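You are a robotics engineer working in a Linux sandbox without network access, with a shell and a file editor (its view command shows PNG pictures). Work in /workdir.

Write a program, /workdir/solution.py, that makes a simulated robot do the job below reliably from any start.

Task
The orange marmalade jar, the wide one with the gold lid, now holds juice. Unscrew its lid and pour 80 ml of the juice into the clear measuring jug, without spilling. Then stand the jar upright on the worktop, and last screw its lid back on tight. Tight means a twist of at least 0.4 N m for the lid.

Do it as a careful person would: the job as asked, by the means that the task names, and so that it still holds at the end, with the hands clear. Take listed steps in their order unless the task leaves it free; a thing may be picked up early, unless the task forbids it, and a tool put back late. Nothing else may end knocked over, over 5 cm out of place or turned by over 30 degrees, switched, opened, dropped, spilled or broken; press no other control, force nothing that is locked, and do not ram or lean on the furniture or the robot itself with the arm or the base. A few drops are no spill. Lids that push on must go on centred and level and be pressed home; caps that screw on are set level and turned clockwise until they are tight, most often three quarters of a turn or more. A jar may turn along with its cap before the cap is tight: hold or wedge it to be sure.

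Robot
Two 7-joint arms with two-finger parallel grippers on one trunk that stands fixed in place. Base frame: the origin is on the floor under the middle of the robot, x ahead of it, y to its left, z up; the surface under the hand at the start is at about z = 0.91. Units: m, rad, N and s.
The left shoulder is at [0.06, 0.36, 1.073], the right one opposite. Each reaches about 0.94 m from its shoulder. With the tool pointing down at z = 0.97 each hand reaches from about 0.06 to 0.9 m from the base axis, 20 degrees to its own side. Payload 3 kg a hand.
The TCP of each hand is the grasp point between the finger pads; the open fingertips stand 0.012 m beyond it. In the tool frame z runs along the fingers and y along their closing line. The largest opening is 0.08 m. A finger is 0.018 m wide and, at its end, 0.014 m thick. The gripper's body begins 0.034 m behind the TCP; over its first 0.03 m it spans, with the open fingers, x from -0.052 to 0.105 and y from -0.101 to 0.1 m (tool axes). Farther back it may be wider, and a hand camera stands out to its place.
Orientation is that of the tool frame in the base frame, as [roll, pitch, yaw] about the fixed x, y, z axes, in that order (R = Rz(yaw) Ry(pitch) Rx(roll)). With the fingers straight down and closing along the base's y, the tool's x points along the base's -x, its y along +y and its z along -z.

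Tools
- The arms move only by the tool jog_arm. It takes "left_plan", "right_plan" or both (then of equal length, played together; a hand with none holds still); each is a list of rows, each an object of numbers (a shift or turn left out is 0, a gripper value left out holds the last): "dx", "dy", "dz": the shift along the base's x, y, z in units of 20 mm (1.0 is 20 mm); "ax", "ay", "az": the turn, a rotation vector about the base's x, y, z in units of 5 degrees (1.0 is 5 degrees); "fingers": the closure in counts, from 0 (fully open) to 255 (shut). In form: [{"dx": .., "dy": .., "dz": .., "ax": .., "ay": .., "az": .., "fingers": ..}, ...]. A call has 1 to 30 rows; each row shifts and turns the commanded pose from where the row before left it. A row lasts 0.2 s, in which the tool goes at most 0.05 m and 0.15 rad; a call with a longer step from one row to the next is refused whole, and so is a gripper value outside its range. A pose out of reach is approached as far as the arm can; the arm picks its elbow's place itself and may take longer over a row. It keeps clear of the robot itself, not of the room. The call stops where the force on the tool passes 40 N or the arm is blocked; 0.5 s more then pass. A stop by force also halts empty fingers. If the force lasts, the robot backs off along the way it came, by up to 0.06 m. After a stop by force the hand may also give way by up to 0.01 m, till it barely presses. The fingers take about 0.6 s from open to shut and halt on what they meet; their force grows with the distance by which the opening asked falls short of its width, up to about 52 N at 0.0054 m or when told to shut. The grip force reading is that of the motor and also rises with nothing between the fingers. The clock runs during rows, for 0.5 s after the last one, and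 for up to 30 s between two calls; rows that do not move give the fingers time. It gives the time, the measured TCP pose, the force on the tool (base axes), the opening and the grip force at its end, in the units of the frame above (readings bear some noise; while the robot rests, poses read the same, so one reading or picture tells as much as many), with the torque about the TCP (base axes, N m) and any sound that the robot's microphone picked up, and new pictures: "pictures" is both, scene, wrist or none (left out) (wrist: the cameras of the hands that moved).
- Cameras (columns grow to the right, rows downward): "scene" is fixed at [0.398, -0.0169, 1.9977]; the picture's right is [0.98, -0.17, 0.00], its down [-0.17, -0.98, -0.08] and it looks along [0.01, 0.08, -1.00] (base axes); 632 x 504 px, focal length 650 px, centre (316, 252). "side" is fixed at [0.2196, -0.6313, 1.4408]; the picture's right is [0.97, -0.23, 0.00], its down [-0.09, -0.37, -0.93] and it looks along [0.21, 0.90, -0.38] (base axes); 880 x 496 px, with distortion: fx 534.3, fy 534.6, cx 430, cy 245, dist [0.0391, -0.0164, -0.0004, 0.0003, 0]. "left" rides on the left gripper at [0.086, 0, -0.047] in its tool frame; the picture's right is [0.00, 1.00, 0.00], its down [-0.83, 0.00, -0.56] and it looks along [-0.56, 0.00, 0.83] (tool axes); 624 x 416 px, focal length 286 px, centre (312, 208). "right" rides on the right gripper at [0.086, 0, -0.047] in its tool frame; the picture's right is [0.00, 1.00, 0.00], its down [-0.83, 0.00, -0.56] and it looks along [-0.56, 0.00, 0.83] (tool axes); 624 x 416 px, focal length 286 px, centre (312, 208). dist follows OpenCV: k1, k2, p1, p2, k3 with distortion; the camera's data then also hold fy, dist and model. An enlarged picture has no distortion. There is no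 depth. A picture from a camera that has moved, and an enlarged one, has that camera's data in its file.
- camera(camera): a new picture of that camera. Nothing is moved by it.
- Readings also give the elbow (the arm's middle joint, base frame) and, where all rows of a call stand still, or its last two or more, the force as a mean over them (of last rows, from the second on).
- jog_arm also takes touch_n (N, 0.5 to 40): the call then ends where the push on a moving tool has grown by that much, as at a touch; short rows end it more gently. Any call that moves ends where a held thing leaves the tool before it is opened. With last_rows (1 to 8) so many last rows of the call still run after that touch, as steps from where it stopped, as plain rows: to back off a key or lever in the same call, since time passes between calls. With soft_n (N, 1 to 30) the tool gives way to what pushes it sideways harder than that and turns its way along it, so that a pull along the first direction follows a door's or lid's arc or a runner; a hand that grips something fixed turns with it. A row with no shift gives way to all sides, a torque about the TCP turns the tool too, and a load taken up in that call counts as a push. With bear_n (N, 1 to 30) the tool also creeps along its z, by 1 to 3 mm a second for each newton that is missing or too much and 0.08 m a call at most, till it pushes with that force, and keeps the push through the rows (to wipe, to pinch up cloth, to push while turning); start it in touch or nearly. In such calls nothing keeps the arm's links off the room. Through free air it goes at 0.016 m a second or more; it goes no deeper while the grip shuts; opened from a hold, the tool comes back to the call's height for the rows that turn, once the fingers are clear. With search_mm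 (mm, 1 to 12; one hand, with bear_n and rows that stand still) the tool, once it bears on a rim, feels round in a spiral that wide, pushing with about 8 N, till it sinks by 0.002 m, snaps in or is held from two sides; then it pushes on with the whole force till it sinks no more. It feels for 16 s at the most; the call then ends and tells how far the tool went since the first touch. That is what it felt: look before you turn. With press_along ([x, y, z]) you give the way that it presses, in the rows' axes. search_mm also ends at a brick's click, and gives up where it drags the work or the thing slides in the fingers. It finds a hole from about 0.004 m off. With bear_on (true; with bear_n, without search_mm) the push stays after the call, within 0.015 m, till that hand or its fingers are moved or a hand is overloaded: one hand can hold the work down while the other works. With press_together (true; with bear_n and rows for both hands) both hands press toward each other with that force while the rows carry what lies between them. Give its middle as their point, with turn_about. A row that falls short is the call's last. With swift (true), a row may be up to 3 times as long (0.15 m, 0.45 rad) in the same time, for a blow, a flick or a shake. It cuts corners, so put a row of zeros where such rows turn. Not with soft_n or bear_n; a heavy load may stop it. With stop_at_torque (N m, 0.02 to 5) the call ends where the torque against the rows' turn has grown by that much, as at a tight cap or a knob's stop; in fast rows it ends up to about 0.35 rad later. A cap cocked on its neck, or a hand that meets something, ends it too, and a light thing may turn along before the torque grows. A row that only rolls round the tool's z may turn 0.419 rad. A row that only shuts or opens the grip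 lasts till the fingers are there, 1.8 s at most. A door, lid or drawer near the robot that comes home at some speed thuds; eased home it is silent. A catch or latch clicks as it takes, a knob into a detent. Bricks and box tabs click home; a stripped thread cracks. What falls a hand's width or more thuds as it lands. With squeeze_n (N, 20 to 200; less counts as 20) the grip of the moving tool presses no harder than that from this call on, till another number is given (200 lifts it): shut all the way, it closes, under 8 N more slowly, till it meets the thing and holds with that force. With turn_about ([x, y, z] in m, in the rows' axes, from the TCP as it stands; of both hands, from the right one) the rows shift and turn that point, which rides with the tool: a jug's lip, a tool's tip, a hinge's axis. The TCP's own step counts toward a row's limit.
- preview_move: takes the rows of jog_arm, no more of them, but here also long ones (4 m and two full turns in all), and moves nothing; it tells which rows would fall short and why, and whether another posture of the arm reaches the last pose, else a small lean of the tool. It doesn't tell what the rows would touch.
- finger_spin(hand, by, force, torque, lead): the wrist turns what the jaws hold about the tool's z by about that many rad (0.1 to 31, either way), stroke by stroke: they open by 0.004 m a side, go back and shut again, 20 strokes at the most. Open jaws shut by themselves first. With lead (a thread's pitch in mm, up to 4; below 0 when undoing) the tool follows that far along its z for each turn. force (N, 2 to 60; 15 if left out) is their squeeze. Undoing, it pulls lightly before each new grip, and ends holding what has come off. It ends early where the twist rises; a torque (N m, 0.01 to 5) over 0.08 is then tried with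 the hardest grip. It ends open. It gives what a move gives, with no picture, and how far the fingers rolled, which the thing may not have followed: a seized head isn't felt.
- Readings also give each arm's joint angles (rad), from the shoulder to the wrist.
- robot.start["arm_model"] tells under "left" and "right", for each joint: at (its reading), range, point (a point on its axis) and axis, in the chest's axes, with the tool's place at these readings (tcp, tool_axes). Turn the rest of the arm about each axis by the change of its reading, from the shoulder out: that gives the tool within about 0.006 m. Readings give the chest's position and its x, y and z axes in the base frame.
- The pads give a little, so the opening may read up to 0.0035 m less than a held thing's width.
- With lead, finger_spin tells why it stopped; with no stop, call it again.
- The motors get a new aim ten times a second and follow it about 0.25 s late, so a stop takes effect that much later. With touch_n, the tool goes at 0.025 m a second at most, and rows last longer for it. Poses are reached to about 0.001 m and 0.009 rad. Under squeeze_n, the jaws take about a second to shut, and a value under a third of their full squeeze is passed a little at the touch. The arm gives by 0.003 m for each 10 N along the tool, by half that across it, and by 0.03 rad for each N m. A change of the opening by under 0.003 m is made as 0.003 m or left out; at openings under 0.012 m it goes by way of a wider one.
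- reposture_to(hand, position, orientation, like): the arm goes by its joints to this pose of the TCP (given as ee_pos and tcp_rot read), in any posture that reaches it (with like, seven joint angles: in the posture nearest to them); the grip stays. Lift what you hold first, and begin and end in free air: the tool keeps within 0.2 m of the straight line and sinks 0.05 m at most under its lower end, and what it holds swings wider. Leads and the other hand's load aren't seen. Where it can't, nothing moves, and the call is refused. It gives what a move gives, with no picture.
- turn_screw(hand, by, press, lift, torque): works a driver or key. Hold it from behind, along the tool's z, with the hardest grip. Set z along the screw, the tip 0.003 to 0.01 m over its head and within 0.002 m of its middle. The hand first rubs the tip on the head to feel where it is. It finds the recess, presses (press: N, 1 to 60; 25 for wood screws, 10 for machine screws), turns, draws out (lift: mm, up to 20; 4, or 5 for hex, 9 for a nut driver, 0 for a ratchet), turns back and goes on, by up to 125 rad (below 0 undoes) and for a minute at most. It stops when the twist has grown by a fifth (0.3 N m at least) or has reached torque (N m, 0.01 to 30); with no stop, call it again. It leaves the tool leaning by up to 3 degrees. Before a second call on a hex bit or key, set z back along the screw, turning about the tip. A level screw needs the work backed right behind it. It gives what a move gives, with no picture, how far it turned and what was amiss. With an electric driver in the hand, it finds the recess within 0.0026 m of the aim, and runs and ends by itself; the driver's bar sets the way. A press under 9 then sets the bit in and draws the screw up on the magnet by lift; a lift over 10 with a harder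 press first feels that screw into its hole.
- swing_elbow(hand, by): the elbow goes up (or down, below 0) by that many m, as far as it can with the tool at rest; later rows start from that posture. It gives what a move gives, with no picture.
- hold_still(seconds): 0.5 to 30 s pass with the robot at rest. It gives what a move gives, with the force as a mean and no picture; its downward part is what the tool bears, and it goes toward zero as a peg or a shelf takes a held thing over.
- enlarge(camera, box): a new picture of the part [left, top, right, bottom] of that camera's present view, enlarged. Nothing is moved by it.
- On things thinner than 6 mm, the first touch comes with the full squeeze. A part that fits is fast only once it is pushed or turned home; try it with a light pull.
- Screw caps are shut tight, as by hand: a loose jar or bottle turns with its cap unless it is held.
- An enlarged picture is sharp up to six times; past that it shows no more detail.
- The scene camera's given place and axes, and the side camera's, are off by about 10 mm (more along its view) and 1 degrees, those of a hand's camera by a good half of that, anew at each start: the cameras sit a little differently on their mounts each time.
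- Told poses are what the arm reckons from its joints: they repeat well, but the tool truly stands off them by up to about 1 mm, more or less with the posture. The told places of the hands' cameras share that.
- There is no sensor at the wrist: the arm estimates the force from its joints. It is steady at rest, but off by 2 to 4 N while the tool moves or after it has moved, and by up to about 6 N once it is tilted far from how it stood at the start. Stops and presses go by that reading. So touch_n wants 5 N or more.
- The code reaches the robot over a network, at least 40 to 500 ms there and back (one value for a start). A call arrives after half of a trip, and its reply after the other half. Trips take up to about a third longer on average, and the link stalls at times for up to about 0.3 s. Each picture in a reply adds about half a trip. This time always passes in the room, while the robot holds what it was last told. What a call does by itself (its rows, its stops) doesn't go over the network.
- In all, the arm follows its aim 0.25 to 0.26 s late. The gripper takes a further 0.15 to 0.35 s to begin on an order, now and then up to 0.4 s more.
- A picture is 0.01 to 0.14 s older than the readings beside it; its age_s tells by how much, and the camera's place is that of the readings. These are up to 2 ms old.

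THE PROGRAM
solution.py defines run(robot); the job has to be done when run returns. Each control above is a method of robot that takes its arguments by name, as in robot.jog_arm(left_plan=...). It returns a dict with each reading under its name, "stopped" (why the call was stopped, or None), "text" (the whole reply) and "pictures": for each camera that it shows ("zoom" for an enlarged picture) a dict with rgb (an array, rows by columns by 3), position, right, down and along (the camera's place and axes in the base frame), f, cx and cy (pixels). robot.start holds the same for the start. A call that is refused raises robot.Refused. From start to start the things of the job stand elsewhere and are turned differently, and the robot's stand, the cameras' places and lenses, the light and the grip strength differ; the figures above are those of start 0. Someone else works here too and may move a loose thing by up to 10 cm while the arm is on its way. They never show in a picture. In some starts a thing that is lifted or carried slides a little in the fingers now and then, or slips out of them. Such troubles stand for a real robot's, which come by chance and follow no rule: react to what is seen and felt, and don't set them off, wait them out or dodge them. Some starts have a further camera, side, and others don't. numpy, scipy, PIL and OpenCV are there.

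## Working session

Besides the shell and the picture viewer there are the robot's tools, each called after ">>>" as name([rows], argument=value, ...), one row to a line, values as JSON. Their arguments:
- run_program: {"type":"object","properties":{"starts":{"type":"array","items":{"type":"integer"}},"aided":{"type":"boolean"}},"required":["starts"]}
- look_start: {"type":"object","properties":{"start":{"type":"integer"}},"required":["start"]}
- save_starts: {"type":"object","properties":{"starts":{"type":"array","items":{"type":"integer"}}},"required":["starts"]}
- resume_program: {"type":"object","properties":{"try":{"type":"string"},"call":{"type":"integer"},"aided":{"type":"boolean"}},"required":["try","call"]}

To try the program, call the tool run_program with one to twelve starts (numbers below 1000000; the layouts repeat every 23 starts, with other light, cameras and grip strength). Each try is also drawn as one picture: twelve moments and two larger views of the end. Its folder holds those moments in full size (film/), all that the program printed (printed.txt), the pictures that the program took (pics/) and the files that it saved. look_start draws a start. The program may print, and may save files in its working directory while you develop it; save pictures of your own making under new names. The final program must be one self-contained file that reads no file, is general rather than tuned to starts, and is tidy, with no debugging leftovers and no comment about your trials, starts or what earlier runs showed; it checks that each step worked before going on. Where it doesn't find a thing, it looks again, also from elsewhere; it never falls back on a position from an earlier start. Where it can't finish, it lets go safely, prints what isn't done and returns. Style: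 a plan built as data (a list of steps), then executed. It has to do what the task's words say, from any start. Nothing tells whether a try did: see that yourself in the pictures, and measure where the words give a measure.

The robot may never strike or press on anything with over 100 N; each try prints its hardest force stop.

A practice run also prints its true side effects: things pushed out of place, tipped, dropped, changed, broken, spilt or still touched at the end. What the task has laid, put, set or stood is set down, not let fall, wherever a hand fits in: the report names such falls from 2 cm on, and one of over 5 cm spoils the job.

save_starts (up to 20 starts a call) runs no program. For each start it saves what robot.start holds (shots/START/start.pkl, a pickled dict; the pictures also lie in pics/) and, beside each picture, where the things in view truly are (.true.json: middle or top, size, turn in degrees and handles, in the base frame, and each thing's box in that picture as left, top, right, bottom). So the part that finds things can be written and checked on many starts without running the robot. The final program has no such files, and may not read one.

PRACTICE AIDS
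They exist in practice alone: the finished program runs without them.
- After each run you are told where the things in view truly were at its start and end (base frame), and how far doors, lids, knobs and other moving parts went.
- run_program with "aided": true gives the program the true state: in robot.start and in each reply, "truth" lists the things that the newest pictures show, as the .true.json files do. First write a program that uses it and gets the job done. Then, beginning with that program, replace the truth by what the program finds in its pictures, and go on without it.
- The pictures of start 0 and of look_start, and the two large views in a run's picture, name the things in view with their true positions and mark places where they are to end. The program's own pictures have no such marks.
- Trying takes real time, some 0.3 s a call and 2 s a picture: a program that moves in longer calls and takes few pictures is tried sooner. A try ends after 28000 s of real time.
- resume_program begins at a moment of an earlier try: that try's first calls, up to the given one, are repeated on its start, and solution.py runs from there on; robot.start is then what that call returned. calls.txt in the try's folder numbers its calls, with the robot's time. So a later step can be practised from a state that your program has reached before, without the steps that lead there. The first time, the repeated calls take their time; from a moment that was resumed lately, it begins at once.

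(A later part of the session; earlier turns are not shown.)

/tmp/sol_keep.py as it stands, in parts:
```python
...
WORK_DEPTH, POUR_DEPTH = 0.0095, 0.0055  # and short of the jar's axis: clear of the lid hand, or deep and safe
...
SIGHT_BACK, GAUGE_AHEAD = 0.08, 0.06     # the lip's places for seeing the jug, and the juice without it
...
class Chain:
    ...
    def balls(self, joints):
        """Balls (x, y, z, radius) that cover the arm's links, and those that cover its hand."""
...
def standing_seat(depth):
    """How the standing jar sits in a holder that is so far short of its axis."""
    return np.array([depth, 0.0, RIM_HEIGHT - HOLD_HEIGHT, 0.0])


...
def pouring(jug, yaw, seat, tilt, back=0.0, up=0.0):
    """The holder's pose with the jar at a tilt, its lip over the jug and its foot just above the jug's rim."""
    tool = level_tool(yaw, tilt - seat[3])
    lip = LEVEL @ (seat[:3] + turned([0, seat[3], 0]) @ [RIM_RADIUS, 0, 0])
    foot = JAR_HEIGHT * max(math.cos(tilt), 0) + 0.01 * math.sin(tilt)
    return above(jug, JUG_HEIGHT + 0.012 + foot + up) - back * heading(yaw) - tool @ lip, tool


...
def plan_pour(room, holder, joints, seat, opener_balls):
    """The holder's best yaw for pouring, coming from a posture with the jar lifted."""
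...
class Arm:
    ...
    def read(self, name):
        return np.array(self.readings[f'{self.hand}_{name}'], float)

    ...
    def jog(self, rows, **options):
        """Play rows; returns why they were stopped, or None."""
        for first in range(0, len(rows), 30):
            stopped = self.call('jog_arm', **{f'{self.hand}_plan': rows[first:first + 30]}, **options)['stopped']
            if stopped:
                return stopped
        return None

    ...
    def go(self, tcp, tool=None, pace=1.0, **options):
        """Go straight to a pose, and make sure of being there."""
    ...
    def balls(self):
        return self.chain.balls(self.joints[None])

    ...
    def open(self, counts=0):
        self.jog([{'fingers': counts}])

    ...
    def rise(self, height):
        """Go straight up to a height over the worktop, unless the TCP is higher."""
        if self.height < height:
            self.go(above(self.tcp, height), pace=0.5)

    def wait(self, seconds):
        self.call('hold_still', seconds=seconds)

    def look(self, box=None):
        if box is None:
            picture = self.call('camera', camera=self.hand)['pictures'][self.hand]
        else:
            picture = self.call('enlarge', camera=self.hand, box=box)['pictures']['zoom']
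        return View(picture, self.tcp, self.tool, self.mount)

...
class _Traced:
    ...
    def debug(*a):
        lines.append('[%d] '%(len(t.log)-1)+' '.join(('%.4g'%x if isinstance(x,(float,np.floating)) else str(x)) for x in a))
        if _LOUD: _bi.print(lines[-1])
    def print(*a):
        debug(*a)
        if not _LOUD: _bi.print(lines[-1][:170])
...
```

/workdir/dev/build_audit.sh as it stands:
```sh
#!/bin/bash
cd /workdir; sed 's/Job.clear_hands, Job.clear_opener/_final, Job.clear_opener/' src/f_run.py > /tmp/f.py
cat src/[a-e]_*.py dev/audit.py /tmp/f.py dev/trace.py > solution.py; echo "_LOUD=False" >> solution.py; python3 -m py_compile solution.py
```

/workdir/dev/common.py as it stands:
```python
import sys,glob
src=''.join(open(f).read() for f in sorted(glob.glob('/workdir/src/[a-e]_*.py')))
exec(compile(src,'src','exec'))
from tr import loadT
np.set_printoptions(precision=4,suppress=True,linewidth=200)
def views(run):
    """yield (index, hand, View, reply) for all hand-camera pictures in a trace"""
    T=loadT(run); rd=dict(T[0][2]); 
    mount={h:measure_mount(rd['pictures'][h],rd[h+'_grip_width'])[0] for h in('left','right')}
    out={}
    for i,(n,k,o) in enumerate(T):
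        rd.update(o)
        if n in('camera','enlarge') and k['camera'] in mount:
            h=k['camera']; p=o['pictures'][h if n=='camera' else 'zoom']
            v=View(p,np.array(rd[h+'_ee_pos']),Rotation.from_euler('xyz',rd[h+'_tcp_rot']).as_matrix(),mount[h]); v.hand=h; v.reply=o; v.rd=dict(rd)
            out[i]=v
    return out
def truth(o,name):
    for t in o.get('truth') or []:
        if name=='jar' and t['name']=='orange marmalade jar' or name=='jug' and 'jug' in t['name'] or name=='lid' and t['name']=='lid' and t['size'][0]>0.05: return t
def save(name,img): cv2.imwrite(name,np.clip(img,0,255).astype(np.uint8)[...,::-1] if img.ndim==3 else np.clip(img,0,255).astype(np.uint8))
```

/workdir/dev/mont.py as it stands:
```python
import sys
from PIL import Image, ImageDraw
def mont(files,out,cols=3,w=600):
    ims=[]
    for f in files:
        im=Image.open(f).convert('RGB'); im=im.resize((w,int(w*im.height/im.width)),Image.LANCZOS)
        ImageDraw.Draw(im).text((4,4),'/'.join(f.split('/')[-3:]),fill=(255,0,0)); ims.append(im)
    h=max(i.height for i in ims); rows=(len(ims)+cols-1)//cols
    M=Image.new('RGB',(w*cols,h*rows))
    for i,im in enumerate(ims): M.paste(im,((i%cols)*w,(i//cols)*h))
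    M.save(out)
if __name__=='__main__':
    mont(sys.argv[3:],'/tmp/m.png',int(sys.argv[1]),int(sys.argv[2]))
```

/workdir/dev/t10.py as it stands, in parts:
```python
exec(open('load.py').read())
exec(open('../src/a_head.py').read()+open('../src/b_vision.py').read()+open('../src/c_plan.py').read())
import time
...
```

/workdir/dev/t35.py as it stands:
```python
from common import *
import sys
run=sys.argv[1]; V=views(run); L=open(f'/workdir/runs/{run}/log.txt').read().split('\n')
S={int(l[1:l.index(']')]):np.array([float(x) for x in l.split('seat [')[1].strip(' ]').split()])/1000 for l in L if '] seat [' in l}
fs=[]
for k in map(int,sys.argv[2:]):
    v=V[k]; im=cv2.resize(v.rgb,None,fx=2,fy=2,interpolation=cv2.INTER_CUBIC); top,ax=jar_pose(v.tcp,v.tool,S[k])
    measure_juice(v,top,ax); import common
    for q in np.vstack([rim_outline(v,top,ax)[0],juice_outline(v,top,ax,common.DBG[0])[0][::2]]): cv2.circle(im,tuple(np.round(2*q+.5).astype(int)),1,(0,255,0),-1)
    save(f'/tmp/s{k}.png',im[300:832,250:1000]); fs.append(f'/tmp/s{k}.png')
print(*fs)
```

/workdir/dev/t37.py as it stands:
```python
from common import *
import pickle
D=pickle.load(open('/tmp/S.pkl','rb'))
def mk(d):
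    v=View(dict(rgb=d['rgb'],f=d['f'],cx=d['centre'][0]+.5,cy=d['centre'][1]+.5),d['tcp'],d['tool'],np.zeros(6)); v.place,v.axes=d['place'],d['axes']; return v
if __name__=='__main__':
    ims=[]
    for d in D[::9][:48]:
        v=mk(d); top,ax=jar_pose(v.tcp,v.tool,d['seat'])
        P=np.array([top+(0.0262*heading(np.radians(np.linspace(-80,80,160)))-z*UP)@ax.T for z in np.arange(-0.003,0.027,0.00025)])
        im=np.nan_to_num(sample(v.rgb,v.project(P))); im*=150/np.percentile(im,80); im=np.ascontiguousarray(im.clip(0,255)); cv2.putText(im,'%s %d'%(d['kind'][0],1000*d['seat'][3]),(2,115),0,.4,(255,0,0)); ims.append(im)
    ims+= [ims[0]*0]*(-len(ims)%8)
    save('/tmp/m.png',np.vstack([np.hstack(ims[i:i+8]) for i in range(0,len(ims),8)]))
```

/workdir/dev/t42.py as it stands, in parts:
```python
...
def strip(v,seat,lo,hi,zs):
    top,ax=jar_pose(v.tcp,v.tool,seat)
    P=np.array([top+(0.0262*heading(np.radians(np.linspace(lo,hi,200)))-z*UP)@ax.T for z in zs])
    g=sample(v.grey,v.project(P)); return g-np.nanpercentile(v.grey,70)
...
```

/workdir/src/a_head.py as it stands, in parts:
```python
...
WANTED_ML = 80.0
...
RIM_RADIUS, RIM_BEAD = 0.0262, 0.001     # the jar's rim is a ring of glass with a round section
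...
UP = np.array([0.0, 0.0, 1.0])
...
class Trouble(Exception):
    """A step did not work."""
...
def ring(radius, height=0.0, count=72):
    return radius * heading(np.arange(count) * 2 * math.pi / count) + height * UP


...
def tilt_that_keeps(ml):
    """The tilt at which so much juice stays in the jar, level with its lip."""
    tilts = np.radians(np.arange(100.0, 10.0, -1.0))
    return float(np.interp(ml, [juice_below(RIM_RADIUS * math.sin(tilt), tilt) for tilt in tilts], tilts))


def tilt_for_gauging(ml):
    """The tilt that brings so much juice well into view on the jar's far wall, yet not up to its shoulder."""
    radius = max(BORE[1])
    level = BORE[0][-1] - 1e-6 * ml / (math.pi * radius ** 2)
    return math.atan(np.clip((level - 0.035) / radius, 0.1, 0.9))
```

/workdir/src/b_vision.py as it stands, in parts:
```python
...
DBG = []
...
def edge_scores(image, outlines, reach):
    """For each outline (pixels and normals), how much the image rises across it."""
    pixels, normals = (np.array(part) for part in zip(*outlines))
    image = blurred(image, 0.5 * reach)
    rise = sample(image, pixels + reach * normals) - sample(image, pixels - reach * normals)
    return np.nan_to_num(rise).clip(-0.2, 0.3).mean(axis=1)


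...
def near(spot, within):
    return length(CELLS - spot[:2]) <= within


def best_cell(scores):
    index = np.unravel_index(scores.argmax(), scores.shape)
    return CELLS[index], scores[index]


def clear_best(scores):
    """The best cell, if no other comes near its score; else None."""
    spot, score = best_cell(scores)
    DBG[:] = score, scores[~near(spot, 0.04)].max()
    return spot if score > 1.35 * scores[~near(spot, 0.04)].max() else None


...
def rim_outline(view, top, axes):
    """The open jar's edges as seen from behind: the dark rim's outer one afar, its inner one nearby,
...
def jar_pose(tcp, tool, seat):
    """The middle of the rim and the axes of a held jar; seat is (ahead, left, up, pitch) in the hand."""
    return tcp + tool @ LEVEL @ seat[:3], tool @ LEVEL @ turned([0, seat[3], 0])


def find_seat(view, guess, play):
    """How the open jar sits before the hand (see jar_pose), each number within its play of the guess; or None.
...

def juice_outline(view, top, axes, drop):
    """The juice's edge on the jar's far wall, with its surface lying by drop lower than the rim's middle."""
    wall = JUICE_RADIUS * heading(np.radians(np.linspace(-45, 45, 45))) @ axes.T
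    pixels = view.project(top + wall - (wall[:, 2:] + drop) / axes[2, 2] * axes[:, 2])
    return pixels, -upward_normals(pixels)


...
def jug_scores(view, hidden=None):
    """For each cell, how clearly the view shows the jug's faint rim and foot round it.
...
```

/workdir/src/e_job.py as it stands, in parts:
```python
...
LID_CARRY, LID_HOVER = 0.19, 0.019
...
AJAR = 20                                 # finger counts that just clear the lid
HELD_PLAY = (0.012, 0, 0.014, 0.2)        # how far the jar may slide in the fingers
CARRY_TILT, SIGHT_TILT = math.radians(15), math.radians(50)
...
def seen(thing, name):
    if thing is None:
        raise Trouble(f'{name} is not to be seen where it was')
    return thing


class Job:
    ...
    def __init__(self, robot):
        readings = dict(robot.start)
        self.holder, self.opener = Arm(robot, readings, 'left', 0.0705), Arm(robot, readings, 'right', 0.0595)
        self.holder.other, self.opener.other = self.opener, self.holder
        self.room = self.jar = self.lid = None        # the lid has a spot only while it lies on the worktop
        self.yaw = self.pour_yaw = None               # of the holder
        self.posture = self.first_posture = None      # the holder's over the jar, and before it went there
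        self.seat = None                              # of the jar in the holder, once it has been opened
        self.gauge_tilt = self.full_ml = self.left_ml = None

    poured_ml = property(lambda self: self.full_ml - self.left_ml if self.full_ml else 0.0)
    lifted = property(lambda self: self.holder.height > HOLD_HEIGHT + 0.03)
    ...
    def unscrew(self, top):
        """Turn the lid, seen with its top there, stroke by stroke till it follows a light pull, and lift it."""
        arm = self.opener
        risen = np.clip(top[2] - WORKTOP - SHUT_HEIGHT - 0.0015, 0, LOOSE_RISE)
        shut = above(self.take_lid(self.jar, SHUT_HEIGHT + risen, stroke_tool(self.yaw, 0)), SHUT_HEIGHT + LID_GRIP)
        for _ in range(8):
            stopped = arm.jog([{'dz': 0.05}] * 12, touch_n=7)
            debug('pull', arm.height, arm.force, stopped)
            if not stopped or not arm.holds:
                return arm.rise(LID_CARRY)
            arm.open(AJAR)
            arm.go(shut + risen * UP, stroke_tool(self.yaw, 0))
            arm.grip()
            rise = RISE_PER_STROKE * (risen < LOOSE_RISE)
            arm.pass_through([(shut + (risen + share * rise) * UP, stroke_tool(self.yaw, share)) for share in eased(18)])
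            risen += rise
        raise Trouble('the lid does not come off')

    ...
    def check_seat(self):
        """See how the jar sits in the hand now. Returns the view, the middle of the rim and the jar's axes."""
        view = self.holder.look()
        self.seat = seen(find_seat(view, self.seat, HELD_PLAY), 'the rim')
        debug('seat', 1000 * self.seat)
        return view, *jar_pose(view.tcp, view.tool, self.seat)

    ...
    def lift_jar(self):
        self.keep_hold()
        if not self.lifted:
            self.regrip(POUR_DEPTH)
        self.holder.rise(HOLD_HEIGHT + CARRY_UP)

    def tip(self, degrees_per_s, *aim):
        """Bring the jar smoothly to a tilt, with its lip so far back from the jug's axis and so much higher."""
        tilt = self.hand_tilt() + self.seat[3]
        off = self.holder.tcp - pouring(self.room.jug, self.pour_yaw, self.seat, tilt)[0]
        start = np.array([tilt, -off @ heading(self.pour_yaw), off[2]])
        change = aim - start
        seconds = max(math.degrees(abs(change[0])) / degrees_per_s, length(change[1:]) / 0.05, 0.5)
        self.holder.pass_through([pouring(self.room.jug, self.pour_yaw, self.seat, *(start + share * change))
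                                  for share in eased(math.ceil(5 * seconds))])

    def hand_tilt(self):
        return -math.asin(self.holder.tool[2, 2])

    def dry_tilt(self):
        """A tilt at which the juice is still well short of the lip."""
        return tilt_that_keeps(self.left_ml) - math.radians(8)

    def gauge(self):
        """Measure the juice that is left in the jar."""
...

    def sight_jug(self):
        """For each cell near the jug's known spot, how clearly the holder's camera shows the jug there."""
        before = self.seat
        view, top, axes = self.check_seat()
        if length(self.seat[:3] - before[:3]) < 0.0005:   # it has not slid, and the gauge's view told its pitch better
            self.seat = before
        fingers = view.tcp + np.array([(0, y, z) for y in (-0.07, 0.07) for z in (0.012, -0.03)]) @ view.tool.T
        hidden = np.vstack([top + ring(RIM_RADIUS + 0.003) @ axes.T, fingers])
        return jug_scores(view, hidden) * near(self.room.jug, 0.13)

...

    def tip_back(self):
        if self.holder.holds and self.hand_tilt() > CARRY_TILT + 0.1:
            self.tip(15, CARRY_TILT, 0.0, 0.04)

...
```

```bash
cd /workdir; python3 - <<'E'
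def sub(f,a,b,n=1):
    s=open(f).read(); assert s.count(a)==n,(f,a,s.count(a)); open(f,'w').write(s.replace(a,b))
f='src/e_job.py'; s=open(f).read()
a=s.index("    def sight_jug"); b=s.index("    def tip_back")
s=s[:a]+'''    def sight_jug(self, view):
        """For each cell near the jug's known spot, how clearly the holder's view shows the jug there."""
        top, axes = jar_pose(view.tcp, view.tool, self.seat)
        fingers = view.tcp + np.array([(0, y, z) for y in (-0.07, 0.07) for z in (0.012, -0.03)]) @ view.tool.T
        hidden = np.vstack([top + ring(RIM_RADIUS + 0.003) @ axes.T, fingers])
        return jug_scores(view, hidden) * near(self.room.jug, 0.13)

    def jug_in_place(self, view):
        scores = self.sight_jug(view)
        spot, score = best_cell(scores * near(self.room.jug, 0.012))
        debug('jug', spot, score, scores.max())
        if score < max(0.28, 0.85 * scores.max()):
            return False
        self.room.jug = spot
        return True

    def come_to_jug(self):
        """Carry the jar to the jug's near side, following the jug if it stands elsewhere now."""
        arm = self.holder
        for _ in range(3):
            self.pour_yaw = plan_pour(self.room, arm.chain, arm.joints, self.seat, self.opener.balls())
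            arm.go(*pouring(self.room.jug, self.pour_yaw, self.seat, CARRY_TILT, SIGHT_BACK, 0.04), pace=0.4)
            if self.gauge_tilt is None:
                self.gauge()
                self.gauge_tilt = tilt_for_gauging(self.left_ml)
            else:
                self.check_seat()
            tilt = min(SIGHT_TILT, self.dry_tilt())
            self.tip(15, tilt, SIGHT_BACK, 0.04)
            if self.jug_in_place(arm.look()):
                return
            scores = 0
            for back, up in ((0.08, 0.14), (0.14, 0.1), (0.02, 0.1)):
                self.tip(15, tilt, back, up)
                scores += self.sight_jug(arm.look())
            self.tip(15, CARRY_TILT, SIGHT_BACK, 0.04)
            self.room.jug = seen(clear_best(scores), 'the jug')
            debug('jug moved to', self.room.jug, *DBG)
        raise Trouble('the jug does not stay in one place')

    def pour_to(self, tilt):
        """Tip the jar slowly to a tilt, let it run till it stops, and come back.

        Returns the tilt that was reached, or None if the jar had slid in the fingers and nothing was poured.
        """
        self.tip(15, self.dry_tilt(), 0.0, 0.0)
        view, reached = self.holder.look(), None
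        if rim_is_at(view, self.seat):
            if not self.jug_in_place(view):
                raise Trouble('the jug is not under the jar')
            self.tip(4, tilt - math.radians(1), 0.0, 0.0)
            self.tip(1, tilt, 0.0, 0.0)
            self.holder.wait(4)
            reached = self.jar_tilt()
            debug('aimed', np.degrees(tilt), np.degrees(reached))
        self.tip(15, SIGHT_TILT, 0.0, 0.0)
        return reached

    def pour(self):
        """Pour most of the juice, measure what is left, and pour what is missing."""
        self.lift_jar()
        self.come_to_jug()
        reached = None
        for _ in range(8):
            pitch = self.seat[3]
            self.tip(15, self.gauge_tilt, -GAUGE_AHEAD, 0.04)
            self.gauge()
            self.full_ml = self.full_ml or self.left_ml
            debug('POURED', self.poured_ml, 'full', self.full_ml, 'extra', np.degrees(self.extra_tilt))
            if reached is not None and abs(self.seat[3] - pitch) < 0.015:
                self.extra_tilt = reached - tilt_that_keeps(self.left_ml)
            if self.poured_ml > WANTED_ML - 2:
                return
            if self.full_ml < WANTED_ML + 5:
                raise Trouble('there is too little juice in the jar')
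            portion = max(0.8 * (WANTED_ML - self.poured_ml), 2.5)
            reached = self.pour_to(tilt_that_keeps(self.left_ml - portion) + self.extra_tilt)
        raise Trouble('the juice does not run')

'''+s[b:]
open(f,'w').write(s)
sub(f,"        tilt = self.hand_tilt() + self.seat[3]\n","        tilt = self.jar_tilt()\n")
sub(f,'''    def hand_tilt(self):
        return -math.asin(self.holder.tool[2, 2])
''','''    def jar_tilt(self):
        return self.seat[3] - math.asin(self.holder.tool[2, 2])
''')
sub(f,"        if self.holder.holds and self.hand_tilt() > CARRY_TILT + 0.1:","        if self.holder.holds and self.lifted and self.jar_tilt() > CARRY_TILT + 0.1:")
sub(f,"        self.gauge_tilt = self.full_ml = self.left_ml = None\n","        self.gauge_tilt = self.full_ml = self.left_ml = None\n        self.extra_tilt = math.radians(1)             # what it takes to pour, beyond bringing the juice to the lip\n")
sub('src/b_vision.py','''def juice_outline(''','''def rim_is_at(view, seat):
    """Whether the view shows the held jar still in that seat."""
    score = edge_scores(view.grey, [rim_outline(view, *jar_pose(view.tcp, view.tool, seat))], 2.0)[0]
    debug('still', score)
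    return score > 0.11


def juice_outline(''')
E
cd dev; cat > t45.py <<'E'
from t37 import *
from multiprocessing import Pool
def one(run):
    ds=[d for d in D if d['run']==run]; seat=standing_seat(POUR_DEPTH); out=[]
    for i,d in enumerate(ds):
        v=mk(d)
        if d['kind']=='gauge':
            s=find_seat(v,d['seat'],HELD_PLAY); seat=seat if s is None else s
        elif d['kind']=='jug' and ds[i-1]['kind']=='gauge': out.append((round(float(edge_scores(v.grey,[rim_outline(v,*jar_pose(v.tcp,v.tool,seat))],2.0)[0]),3),run,d['k']))
    return out
A=sorted(sum(Pool(2).map(one,sorted({d['run'] for d in D})),[])); print(len(A),A[:10],A[len(A)//2])
E
OMP_NUM_THREADS=1 python3 t45.py; grep -n "hand_tilt" ../src/*.py
```

```text
132 [(0.109, '031_start24', 84), (0.109, '031_start24', 93), (0.112, '027_start17', 94), (0.122, '031_start20', 119), (0.123, '027_start6', 96), (0.124, '028_start6', 95), (0.134, '027_start3', 80), (0.143, '029_start25', 89), (0.149, '029_start26', 81), (0.152, '028_start6', 104)] (0.208, '029_start27', 144)
```

```bash
cd /workdir; python3 - <<'E'
def sub(f,a,b,n=1):
    s=open(f).read(); assert s.count(a)==n,(f,a,s.count(a)); open(f,'w').write(s.replace(a,b))
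sub('src/b_vision.py',"return score > 0.11","return score > 0.07")
sub('src/e_job.py','''            stopped = arm.jog([{'dz': 0.05}] * 12, touch_n=7)
            debug('pull', arm.height, arm.force, stopped)
            if not stopped or not arm.holds:
                return arm.rise(LID_CARRY)
            arm.open(AJAR)
''','''            before = arm.height
            arm.jog([{'dz': 0.075}] * 4)
            debug('pull', arm.height - before, arm.force, self.holder.height)
            if arm.height - before > 0.0044 or not arm.holds:
                arm.go(arm.tcp + 0.015 * UP, touch_n=8)
                return arm.rise(LID_CARRY)
            arm.jog([{'dz': -0.3}])
            arm.open(AJAR)
''')
E
dev/build_audit.sh
```

```text
(no output)
```

>>> run_program(starts=[6,24,33,34,35,36,37,38,39], aided=true)

```text
start 6: the program ran to its end; ended at 434 s after 198 calls; force stops 0; side effects: none; picture: runs/032_start6/film.png
truly, at the start (base frame, m): orange marmalade jar middle [0.419, 0.163, 0.961], turned 139.0 degrees; measuring jug middle [0.343, 0.385, 0.982], turned -78.0 degrees; main worktop top [0.69, 0.236, 0.91], turned 90.0 degrees; lid middle [0.419, 0.163, 1.009], turned 139.0 degrees; lid middle [0.565, -0.105, 1.004], turned 110.0 degrees; blender plug middle [0.58, 0.297, 0.978], turned 0.0 degrees
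truly, at the end (base frame, m): orange marmalade jar middle [0.42, 0.059, 0.961], turned 138.0 degrees; measuring jug middle [0.343, 0.385, 0.982], turned -77.0 degrees; main worktop top [0.69, 0.236, 0.91], turned 90.0 degrees; lid middle [0.42, 0.059, 1.01], turned 139.0 degrees; blender plug middle [0.58, 0.297, 0.978], turned 0.0 degrees
truly, parts that move: blender rotor turns from 0 (shut) to 360 (open) degrees: 0 at the start, 0 to 0 on the way, 0 at the end; front right burner knob turns from 0 (shut) to 245 (open) degrees: 230 at the start, 230 to 230 on the way, 230 at the end; dial turns from 0 (shut) to 355 (open) degrees: 0 at the start, 0 to 0 on the way, 0 at the end; back right burner knob turns from 0 (shut) to 245 (open) degrees: 0 at the start, 0 to 0 on the way, 0 at the end
[198] Done: 86 ml poured, and the jar is shut.

start 24: the program ran to its end; ended at 398 s after 190 calls; force stops 0; side effects: none; picture: runs/032_start24/film.png
truly, at the start (base frame, m): orange marmalade jar middle [0.511, 0.06, 0.961], turned -52.0 degrees; measuring jug middle [0.346, 0.383, 0.982], turned -62.0 degrees; main worktop top [0.69, 0.236, 0.91], turned 90.0 degrees; lid middle [0.565, -0.089, 1.004], turned 110.0 degrees; lid middle [0.511, 0.06, 1.009], turned -52.0 degrees; spice jar middle [0.565, -0.089, 0.96], turned 110.0 degrees; blender rotor middle [0.643, 0.004, 0.942], turned to 0.0 degrees (shut 0.0, open 360.0); salt shaker middle [0.65, -0.159, 0.954], turned 90.0 degrees; blender plug middle [0.58, 0.297, 0.978], turned 0.0 degrees
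truly, at the end (base frame, m): orange marmalade jar middle [0.512, 0.056, 0.961], turned -49.0 degrees; measuring jug middle [0.346, 0.383, 0.982], turned -62.0 degrees; main worktop top [0.69, 0.236, 0.91], turned 90.0 degrees; lid middle [0.512, 0.056, 1.01], turned 98.0 degrees; blender plug middle [0.58, 0.297, 0.978], turned 0.0 degrees; lid middle [0.565, -0.089, 1.004], turned 110.0 degrees; blender rotor middle [0.643, 0.004, 0.942], turned to 0.0 degrees (shut 0.0, open 360.0); spice jar middle [0.565, -0.089, 0.96], turned 110.0 degrees
truly, parts that move: blender rotor turns from 0 (shut) to 360 (open) degrees: 0 at the start, 0 to 0 on the way, 0 at the end; front right burner knob turns from 0 (shut) to 245 (open) degrees: 230 at the start, 230 to 230 on the way, 230 at the end; back right burner knob turns from 0 (shut) to 245 (open) degrees: 0 at the start, 0 to 0 on the way, 0 at the end; blender button slides from 0 (shut) to 3 (open) mm: -0 at the start, -0 to -0 on the way, -0 at the end; dial turns from 0 (shut) to 355 (open) degrees: 0 at the start, 0 to 0 on the way, 0 at the end
[190] Done: 85 ml poured, and the jar is shut.

start 33: the program ran to its end; ended at 437 s after 207 calls; force stops 0; side effects: none; picture: runs/032_start33/film.png
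truly, at the start (base frame, m): orange marmalade jar middle [0.419, -0.161, 0.961], turned -67.0 degrees; measuring jug middle [0.402, 0.183, 0.982], turned 54.0 degrees; main worktop top [0.69, 0.186, 0.91], turned 90.0 degrees; blender plug middle [0.58, 0.247, 0.978], turned 0.0 degrees; lid middle [0.419, -0.161, 1.009], turned -67.0 degrees
truly, at the end (base frame, m): orange marmalade jar middle [0.359, -0.151, 0.961], turned -75.0 degrees; measuring jug middle [0.402, 0.183, 0.982], turned 54.0 degrees; main worktop top [0.69, 0.186, 0.91], turned 90.0 degrees; lid middle [0.359, -0.151, 1.009], turned 7.0 degrees; blender plug middle [0.58, 0.247, 0.978], turned 0.0 degrees
truly, parts that move: blender rotor turns from 0 (shut) to 360 (open) degrees: 0 at the start, 0 to 0 on the way, 0 at the end; front right burner knob turns from 0 (shut) to 245 (open) degrees: 230 at the start, 230 to 230 on the way, 230 at the end; back right burner knob turns from 0 (shut) to 245 (open) degrees: 0 at the start, 0 to 0 on the way, 0 at the end
[207] Done: 80 ml poured, and the jar is shut.

start 34: the program ran to its end; ended at 451 s after 202 calls; force stops 0; side effects: none; picture: runs/032_start34/film.png
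truly, at the start (base frame, m): orange marmalade jar middle [0.275, -0.057, 0.961], turned -105.0 degrees; measuring jug middle [0.323, 0.103, 0.982], turned -21.0 degrees; main worktop top [0.69, 0.186, 0.91], turned 90.0 degrees; blender plug middle [0.58, 0.247, 0.978], turned 0.0 degrees; lid middle [0.565, -0.223, 1.004], turned 110.0 degrees; lid middle [0.275, -0.057, 1.009], turned -105.0 degrees; dial middle [0.57, 0.63, 0.958], turned to 0.0 degrees (shut 0.0, open 355.0); spice jar middle [0.565, -0.223, 0.96], turned 110.0 degrees
truly, at the end (base frame, m): orange marmalade jar middle [0.302, -0.119, 0.961], turned -112.0 degrees; measuring jug middle [0.323, 0.103, 0.982], turned -21.0 degrees; main worktop top [0.69, 0.186, 0.91], turned 90.0 degrees; lid middle [0.302, -0.119, 1.009], turned -17.0 degrees; lid middle [0.565, -0.223, 1.004], turned 110.0 degrees; blender rotor middle [0.643, -0.046, 0.942], turned to 0.0 degrees (shut 0.0, open 360.0); blender plug middle [0.58, 0.247, 0.978], turned 0.0 degrees; spice jar middle [0.565, -0.223, 0.96], turned 110.0 degrees; salt shaker middle [0.65, -0.293, 0.954], turned 90.0 degrees
truly, parts that move: dial turns from 0 (shut) to 355 (open) degrees: 0 at the start, 0 to 0 on the way, 0 at the end; blender rotor turns from 0 (shut) to 360 (open) degrees: 0 at the start, 0 to 0 on the way, 0 at the end; front right burner knob turns from 0 (shut) to 245 (open) degrees: 230 at the start, 230 to 230 on the way, 230 at the end; back right burner knob turns from 0 (shut) to 245 (open) degrees: 0 at the start, 0 to 0 on the way, 0 at the end
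[202] Done: 80 ml poured, and the jar is shut.

start 35: the program ran to its end; ended at 429 s after 205 calls; force stops 0; side effects: none; picture: runs/032_start35/film.png
truly, at the start (base frame, m): orange marmalade jar middle [0.427, -0.165, 0.961], turned 28.0 degrees; measuring jug middle [0.365, 0.248, 0.982], turned 28.0 degrees; main worktop top [0.74, 0.136, 0.91], turned 90.0 degrees; lid middle [0.427, -0.165, 1.009], turned 28.0 degrees; blender plug middle [0.63, 0.197, 0.978], turned 0.0 degrees; lid middle [0.615, -0.384, 1.004], turned 110.0 degrees; spice jar middle [0.615, -0.384, 0.96], turned 110.0 degrees
truly, at the end (base frame, m): orange marmalade jar middle [0.361, -0.147, 0.961], turned 32.0 degrees; measuring jug middle [0.365, 0.248, 0.982], turned 28.0 degrees; main worktop top [0.74, 0.136, 0.91], turned 90.0 degrees; blender plug middle [0.63, 0.197, 0.978], turned 0.0 degrees; lid middle [0.361, -0.147, 1.009], turned 30.0 degrees; blender rotor middle [0.693, -0.096, 0.942], turned to 0.0 degrees (shut 0.0, open 360.0)
truly, parts that move: blender rotor turns from 0 (shut) to 360 (open) degrees: 0 at the start, 0 to 0 on the way, 0 at the end; front right burner knob turns from 0 (shut) to 245 (open) degrees: 230 at the start, 230 to 230 on the way, 230 at the end
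[205] Done: 80 ml poured, and the jar is shut.

start 36: the program ran to its end; ended at 418 s after 210 calls; force stops 0; side effects: none; picture: runs/032_start36/film.png
truly, at the start (base frame, m): orange marmalade jar middle [0.274, -0.198, 0.961], turned 119.0 degrees; measuring jug middle [0.36, 0.351, 0.982], turned 85.0 degrees; main worktop top [0.69, 0.186, 0.91], turned 90.0 degrees; blender plug middle [0.58, 0.247, 0.978], turned 0.0 degrees; lid middle [0.274, -0.198, 1.009], turned 119.0 degrees; blender rotor middle [0.643, -0.046, 0.942], turned to 0.0 degrees (shut 0.0, open 360.0)
truly, at the end (base frame, m): orange marmalade jar middle [0.301, -0.12, 0.961], turned 121.0 degrees; measuring jug middle [0.36, 0.351, 0.982], turned 85.0 degrees; main worktop top [0.69, 0.186, 0.91], turned 90.0 degrees; blender plug middle [0.58, 0.247, 0.978], turned 0.0 degrees; lid middle [0.301, -0.12, 1.009], turned -151.0 degrees; blender rotor middle [0.643, -0.046, 0.942], turned to 0.0 degrees (shut 0.0, open 360.0)
truly, parts that move: blender rotor turns from 0 (shut) to 360 (open) degrees: 0 at the start, 0 to 0 on the way, 0 at the end; front right burner knob turns from 0 (shut) to 245 (open) degrees: 230 at the start, 230 to 230 on the way, 230 at the end; back right burner knob turns from 0 (shut) to 245 (open) degrees: 0 at the start, 0 to 0 on the way, 0 at the end; dial turns from 0 (shut) to 355 (open) degrees: 0 at the start, 0 to 0 on the way, 0 at the end
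[210] Done: 85 ml poured, and the jar is shut.

start 37: the program ran to its end; ended at 490 s after 223 calls; force stops 0; side effects: none; picture: runs/032_start37/film.png
truly, at the start (base frame, m): orange marmalade jar middle [0.39, -0.144, 0.961], turned -5.0 degrees; measuring jug middle [0.513, 0.113, 0.982], turned 25.0 degrees; main worktop top [0.79, -0.014, 0.91], turned 90.0 degrees; lid middle [0.665, -0.312, 1.004], turned 110.0 degrees; lid middle [0.39, -0.144, 1.009], turned -5.0 degrees; blender plug middle [0.68, 0.047, 0.978], turned 0.0 degrees; spice jar middle [0.665, -0.312, 0.96], turned 110.0 degrees
truly, at the end (base frame, m): orange marmalade jar middle [0.39, -0.094, 0.961], turned 0.0 degrees; measuring jug middle [0.513, 0.113, 0.982], turned 25.0 degrees; main worktop top [0.79, -0.014, 0.91], turned 90.0 degrees; lid middle [0.39, -0.094, 1.01], turned 85.0 degrees; blender plug middle [0.68, 0.047, 0.978], turned 0.0 degrees
truly, parts that move: blender rotor turns from 0 (shut) to 360 (open) degrees: 0 at the start, 0 to 0 on the way, 0 at the end; dial turns from 0 (shut) to 355 (open) degrees: 0 at the start, 0 to 0 on the way, 0 at the end
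[223] Done: 85 ml poured, and the jar is shut.

start 38: the program ran to its end; ended at 438 s after 195 calls; force stops 0; side effects: none; picture: runs/032_start38/film.png
truly, at the start (base frame, m): orange marmalade jar middle [0.484, 0.02, 0.961], turned -49.0 degrees; measuring jug middle [0.331, 0.339, 0.982], turned 60.0 degrees; main worktop top [0.69, 0.186, 0.91], turned 90.0 degrees; lid middle [0.484, 0.02, 1.009], turned -49.0 degrees; blender plug middle [0.58, 0.247, 0.978], turned 0.0 degrees; lid middle [0.481, -0.28, 1.004], turned 110.0 degrees
truly, at the end (base frame, m): orange marmalade jar middle [0.485, 0.02, 0.961], turned -48.0 degrees; measuring jug middle [0.331, 0.339, 0.982], turned 60.0 degrees; main worktop top [0.69, 0.186, 0.91], turned 90.0 degrees; lid middle [0.485, 0.02, 1.01], turned 47.0 degrees; blender plug middle [0.58, 0.247, 0.978], turned 0.0 degrees; blender rotor middle [0.643, -0.046, 0.942], turned to 0.0 degrees (shut 0.0, open 360.0)
truly, parts that move: front right burner knob turns from 0 (shut) to 245 (open) degrees: 230 at the start, 230 to 230 on the way, 230 at the end; blender rotor turns from 0 (shut) to 360 (open) degrees: 0 at the start, 0 to 0 on the way, 0 at the end; blender button slides from 0 (shut) to 3 (open) mm: -0 at the start, -0 to -0 on the way, -0 at the end; dial turns from 0 (shut) to 355 (open) degrees: 0 at the start, 0 to 0 on the way, 0 at the end
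[195] Done: 79 ml poured, and the jar is shut.

start 39: the program ran to its end; ended at 490 s after 200 calls; force stops 0; side effects: none; picture: runs/032_start39/film.png
truly, at the start (base frame, m): orange marmalade jar middle [0.384, -0.036, 0.961], turned 2.0 degrees; measuring jug middle [0.49, 0.178, 0.982], turned -180.0 degrees; main worktop top [0.74, 0.186, 0.91], turned 90.0 degrees; lid middle [0.384, -0.036, 1.009], turned 2.0 degrees; blender plug middle [0.63, 0.247, 0.978], turned 0.0 degrees; lid middle [0.615, -0.218, 1.004], turned 110.0 degrees
truly, at the end (base frame, m): orange marmalade jar middle [0.384, -0.04, 0.961], turned 3.0 degrees; measuring jug middle [0.49, 0.178, 0.982], turned -180.0 degrees; main worktop top [0.74, 0.186, 0.91], turned 90.0 degrees; lid middle [0.384, -0.04, 1.009], turned 93.0 degrees; blender plug middle [0.63, 0.247, 0.978], turned 0.0 degrees
truly, parts that move: front right burner knob turns from 0 (shut) to 245 (open) degrees: 230 at the start, 230 to 230 on the way, 230 at the end; blender rotor turns from 0 (shut) to 360 (open) degrees: 0 at the start, 0 to 0 on the way, 0 at the end
[200] Done: 79 ml poured, and the jar is shut.
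```

```bash
cd /workdir; (cd dev; python3 t31.py 032 | awk '{print $1,$2,$3,"true",$5*1.337,$10,$11}'); python3 - <<'E'
import glob,re
for r in sorted(glob.glob('/workdir/runs/032_start*')):
    L=open(r+'/log.txt').read().split('\n'); o=[]; pulls=[]
    for l in L:
        w=l.split()
        if ' POURED ' in l: o.append('=> %s (x%s)'%(w[2],w[6][:4]))
        if ' aimed ' in l: o.append('aim %s %+.2f'%(w[2],float(w[3])-float(w[2])))
        if '] seat [' in l: p=l.split('[')[2].strip(' ]').split()[3]; o.append('p%.0f'%float(p))
        if ' pull ' in l: pulls.append('%.1f/%.0f'%(1000*float(w[2]),float(l.split('[')[2].split(']')[0].split()[2])))
    print(r[-7:],' '.join(pulls),'|',' '.join(o))
E
```

```text
032_start24 gauge 84.5 true 81.557 share 0.94
032_start33 gauge 79.5 true 75.1394 share 0.97
032_start34 gauge 79.7 true 78.2145 share 0.74
032_start35 gauge 80.3 true 79.9526 share 0.82
032_start36 gauge 84.6 true 83.9636 share 0.82
032_start37 gauge 85.0 true 83.9636 share 0.91
032_start38 gauge 79.3 true 77.2786 share 0.96
032_start39 gauge 78.9 true 78.3482 share 0.97
032_start6 gauge 85.5 true 85.0332 share 0.97
start24 2.3/-10 2.2/-11 1.6/-9 2.3/-11 5.6/-1 | p12 p3 p-2 => 0 (x1) aim 75.69 +0.22 p-2 => 50.77 (x1) aim 79.79 +0.11 p-36 => 74.72 (x3.38) aim 80.61 +0.10 p-37 => 84.5 (x3.38) p-34 p10
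start33 2.5/-9 2.7/-12 1.7/-10 3.8/-14 4.6/-0 | p0 p16 p11 => 0 (x1) aim 80.13 -0.20 p11 => 51.93 (x1) aim 83.99 +0.35 p11 => 76.73 (x2.94) aim 84.84 -0.15 p10 => 79.53 (x2.84) p11 p6
start34 2.5/-10 1.6/-9 2.5/-11 3.8/0 6.0/-0 | p6 p8 p-24 => 0 (x1) aim 75.86 -0.08 p-27 => 50.03 (x1) aim 79.76 -0.02 p-27 => 73.28 (x3.20) aim 80.67 +0.15 p-26 => 79.66 (x3.31) p-19 p13
start35 2.9/-9 3.0/-12 2.8/-9 5.9/-0 | p8 p2 p4 => 0 (x1) aim 77.16 +0.21 p3 => 52.25 (x1) aim 81.15 +0.40 p-1 => 75.62 (x3.17) aim 82.18 -0.13 p-25 => 80.26 (x3.37) p-3 p7
start36 2.5/-9 1.4/-8 2.4/-10 1.8/-10 6.5/-1 | p1 p3 p-1 => 0 (x1) aim 77.22 +0.01 p-4 => 51.38 (x1) aim 81.13 +0.07 p-4 => 76.87 (x3.11) aim 81.65 +0.30 p-6 => 84.59 (x2.73) p-3 p-3
start37 2.6/-11 2.8/-12 3.6/-15 1.5/-8 5.0/-1 | p3 p-8 p-8 => 0 (x1) aim 78.15 -0.02 p-11 => 50.23 (x1) aim 82.24 -0.47 p-11 => 76.62 (x3.31) aim 82.27 +0.01 p-3 => 77.4 (x2.37) aim 82.74 +0.09 p-4 => 77.84 (x2.74) aim 83.29 +0.08 p-3 => 85 (x3.21) p4 p7
start38 2.5/-10 1.4/-11 1.5/-12 1.9/-13 6.3/-0 | p20 p21 p19 => 0 (x1) aim 75.85 -0.07 p16 => 51 (x1) aim 79.64 +0.29 p16 => 76.91 (x3.06) aim 80.37 -0.21 p15 => 77.88 (x2.88) aim 80.59 -0.16 p15 => 79.31 (x2.94) p19 p18
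start39 2.5/-11 2.0/-10 1.7/-9 0.8/-7 5.6/-1 | p8 p9 p6 => 0 (x1) aim 73.9 +0.24 p4 => 50.73 (x1) aim 77.91 -0.07 p3 => 76.45 (x3.35) aim 78.32 -0.16 p3 => 77.47 (x2.90) aim 78.58 +0.05 p2 => 78.85 (x3.04) p7 p6
_start6 2.6/-11 2.4/-14 1.5/-8 6.0/-2 | p15 p17 p13 => 0 (x1) aim 78.85 +0.07 p9 => 50.64 (x1) aim 83.04 +0.15 p9 => 75.53 (x3.37) aim 83.85 +0.25 p9 => 85.54 (x3.26) p14 p16
```

```bash
cd /workdir/dev; python3 t31.py 032_start33; grep -E "seat|gauge|audit" ../runs/032_start33/log.txt | cut -c1-100; K=$(grep -E " gauge " ../runs/032_start33/log.txt | sed -n '2p;$p' | sed 's/\[\([0-9]*\)\].*/\1/'); python3 mont.py 3 520 $(python3 t35.py 032_start33 $K) /tmp/aud_032_start33.png
```

```text
032_start33 gauge 79.5 geom 56.2 h 9.47 z0 7.2 share 0.97 off [-24.  -10.2] ticks [] []
[84] seat [ 6.3389  0.518  45.1632  0.1616]
[88] seat [ 8.7624  0.5659 44.7274 16.0042]
[88] gauge 139 0.06035 0.9778
[93] seat [ 8.8741  0.6781 44.7084 11.3294]
[93] gauge 137.4 0.04984 1
[102] seat [ 8.8704  0.6854 44.7589 11.1563]
[102] gauge 85.45 0.06017 0.9111
[111] seat [ 8.9151  0.6457 44.7299 10.5039]
[111] gauge 60.65 0.06584 0.9111
[120] seat [ 8.929   0.6253 44.7102  9.6019]
[120] gauge 57.85 0.06645 0.7333
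[126] seat [ 8.9253  0.6181 44.7495 11.3857]
[135] seat [10.4826  0.5294 45.6082  5.6764]
[203] audit 1.806 [0.2422 0.118  0.989 ] 0.26
```

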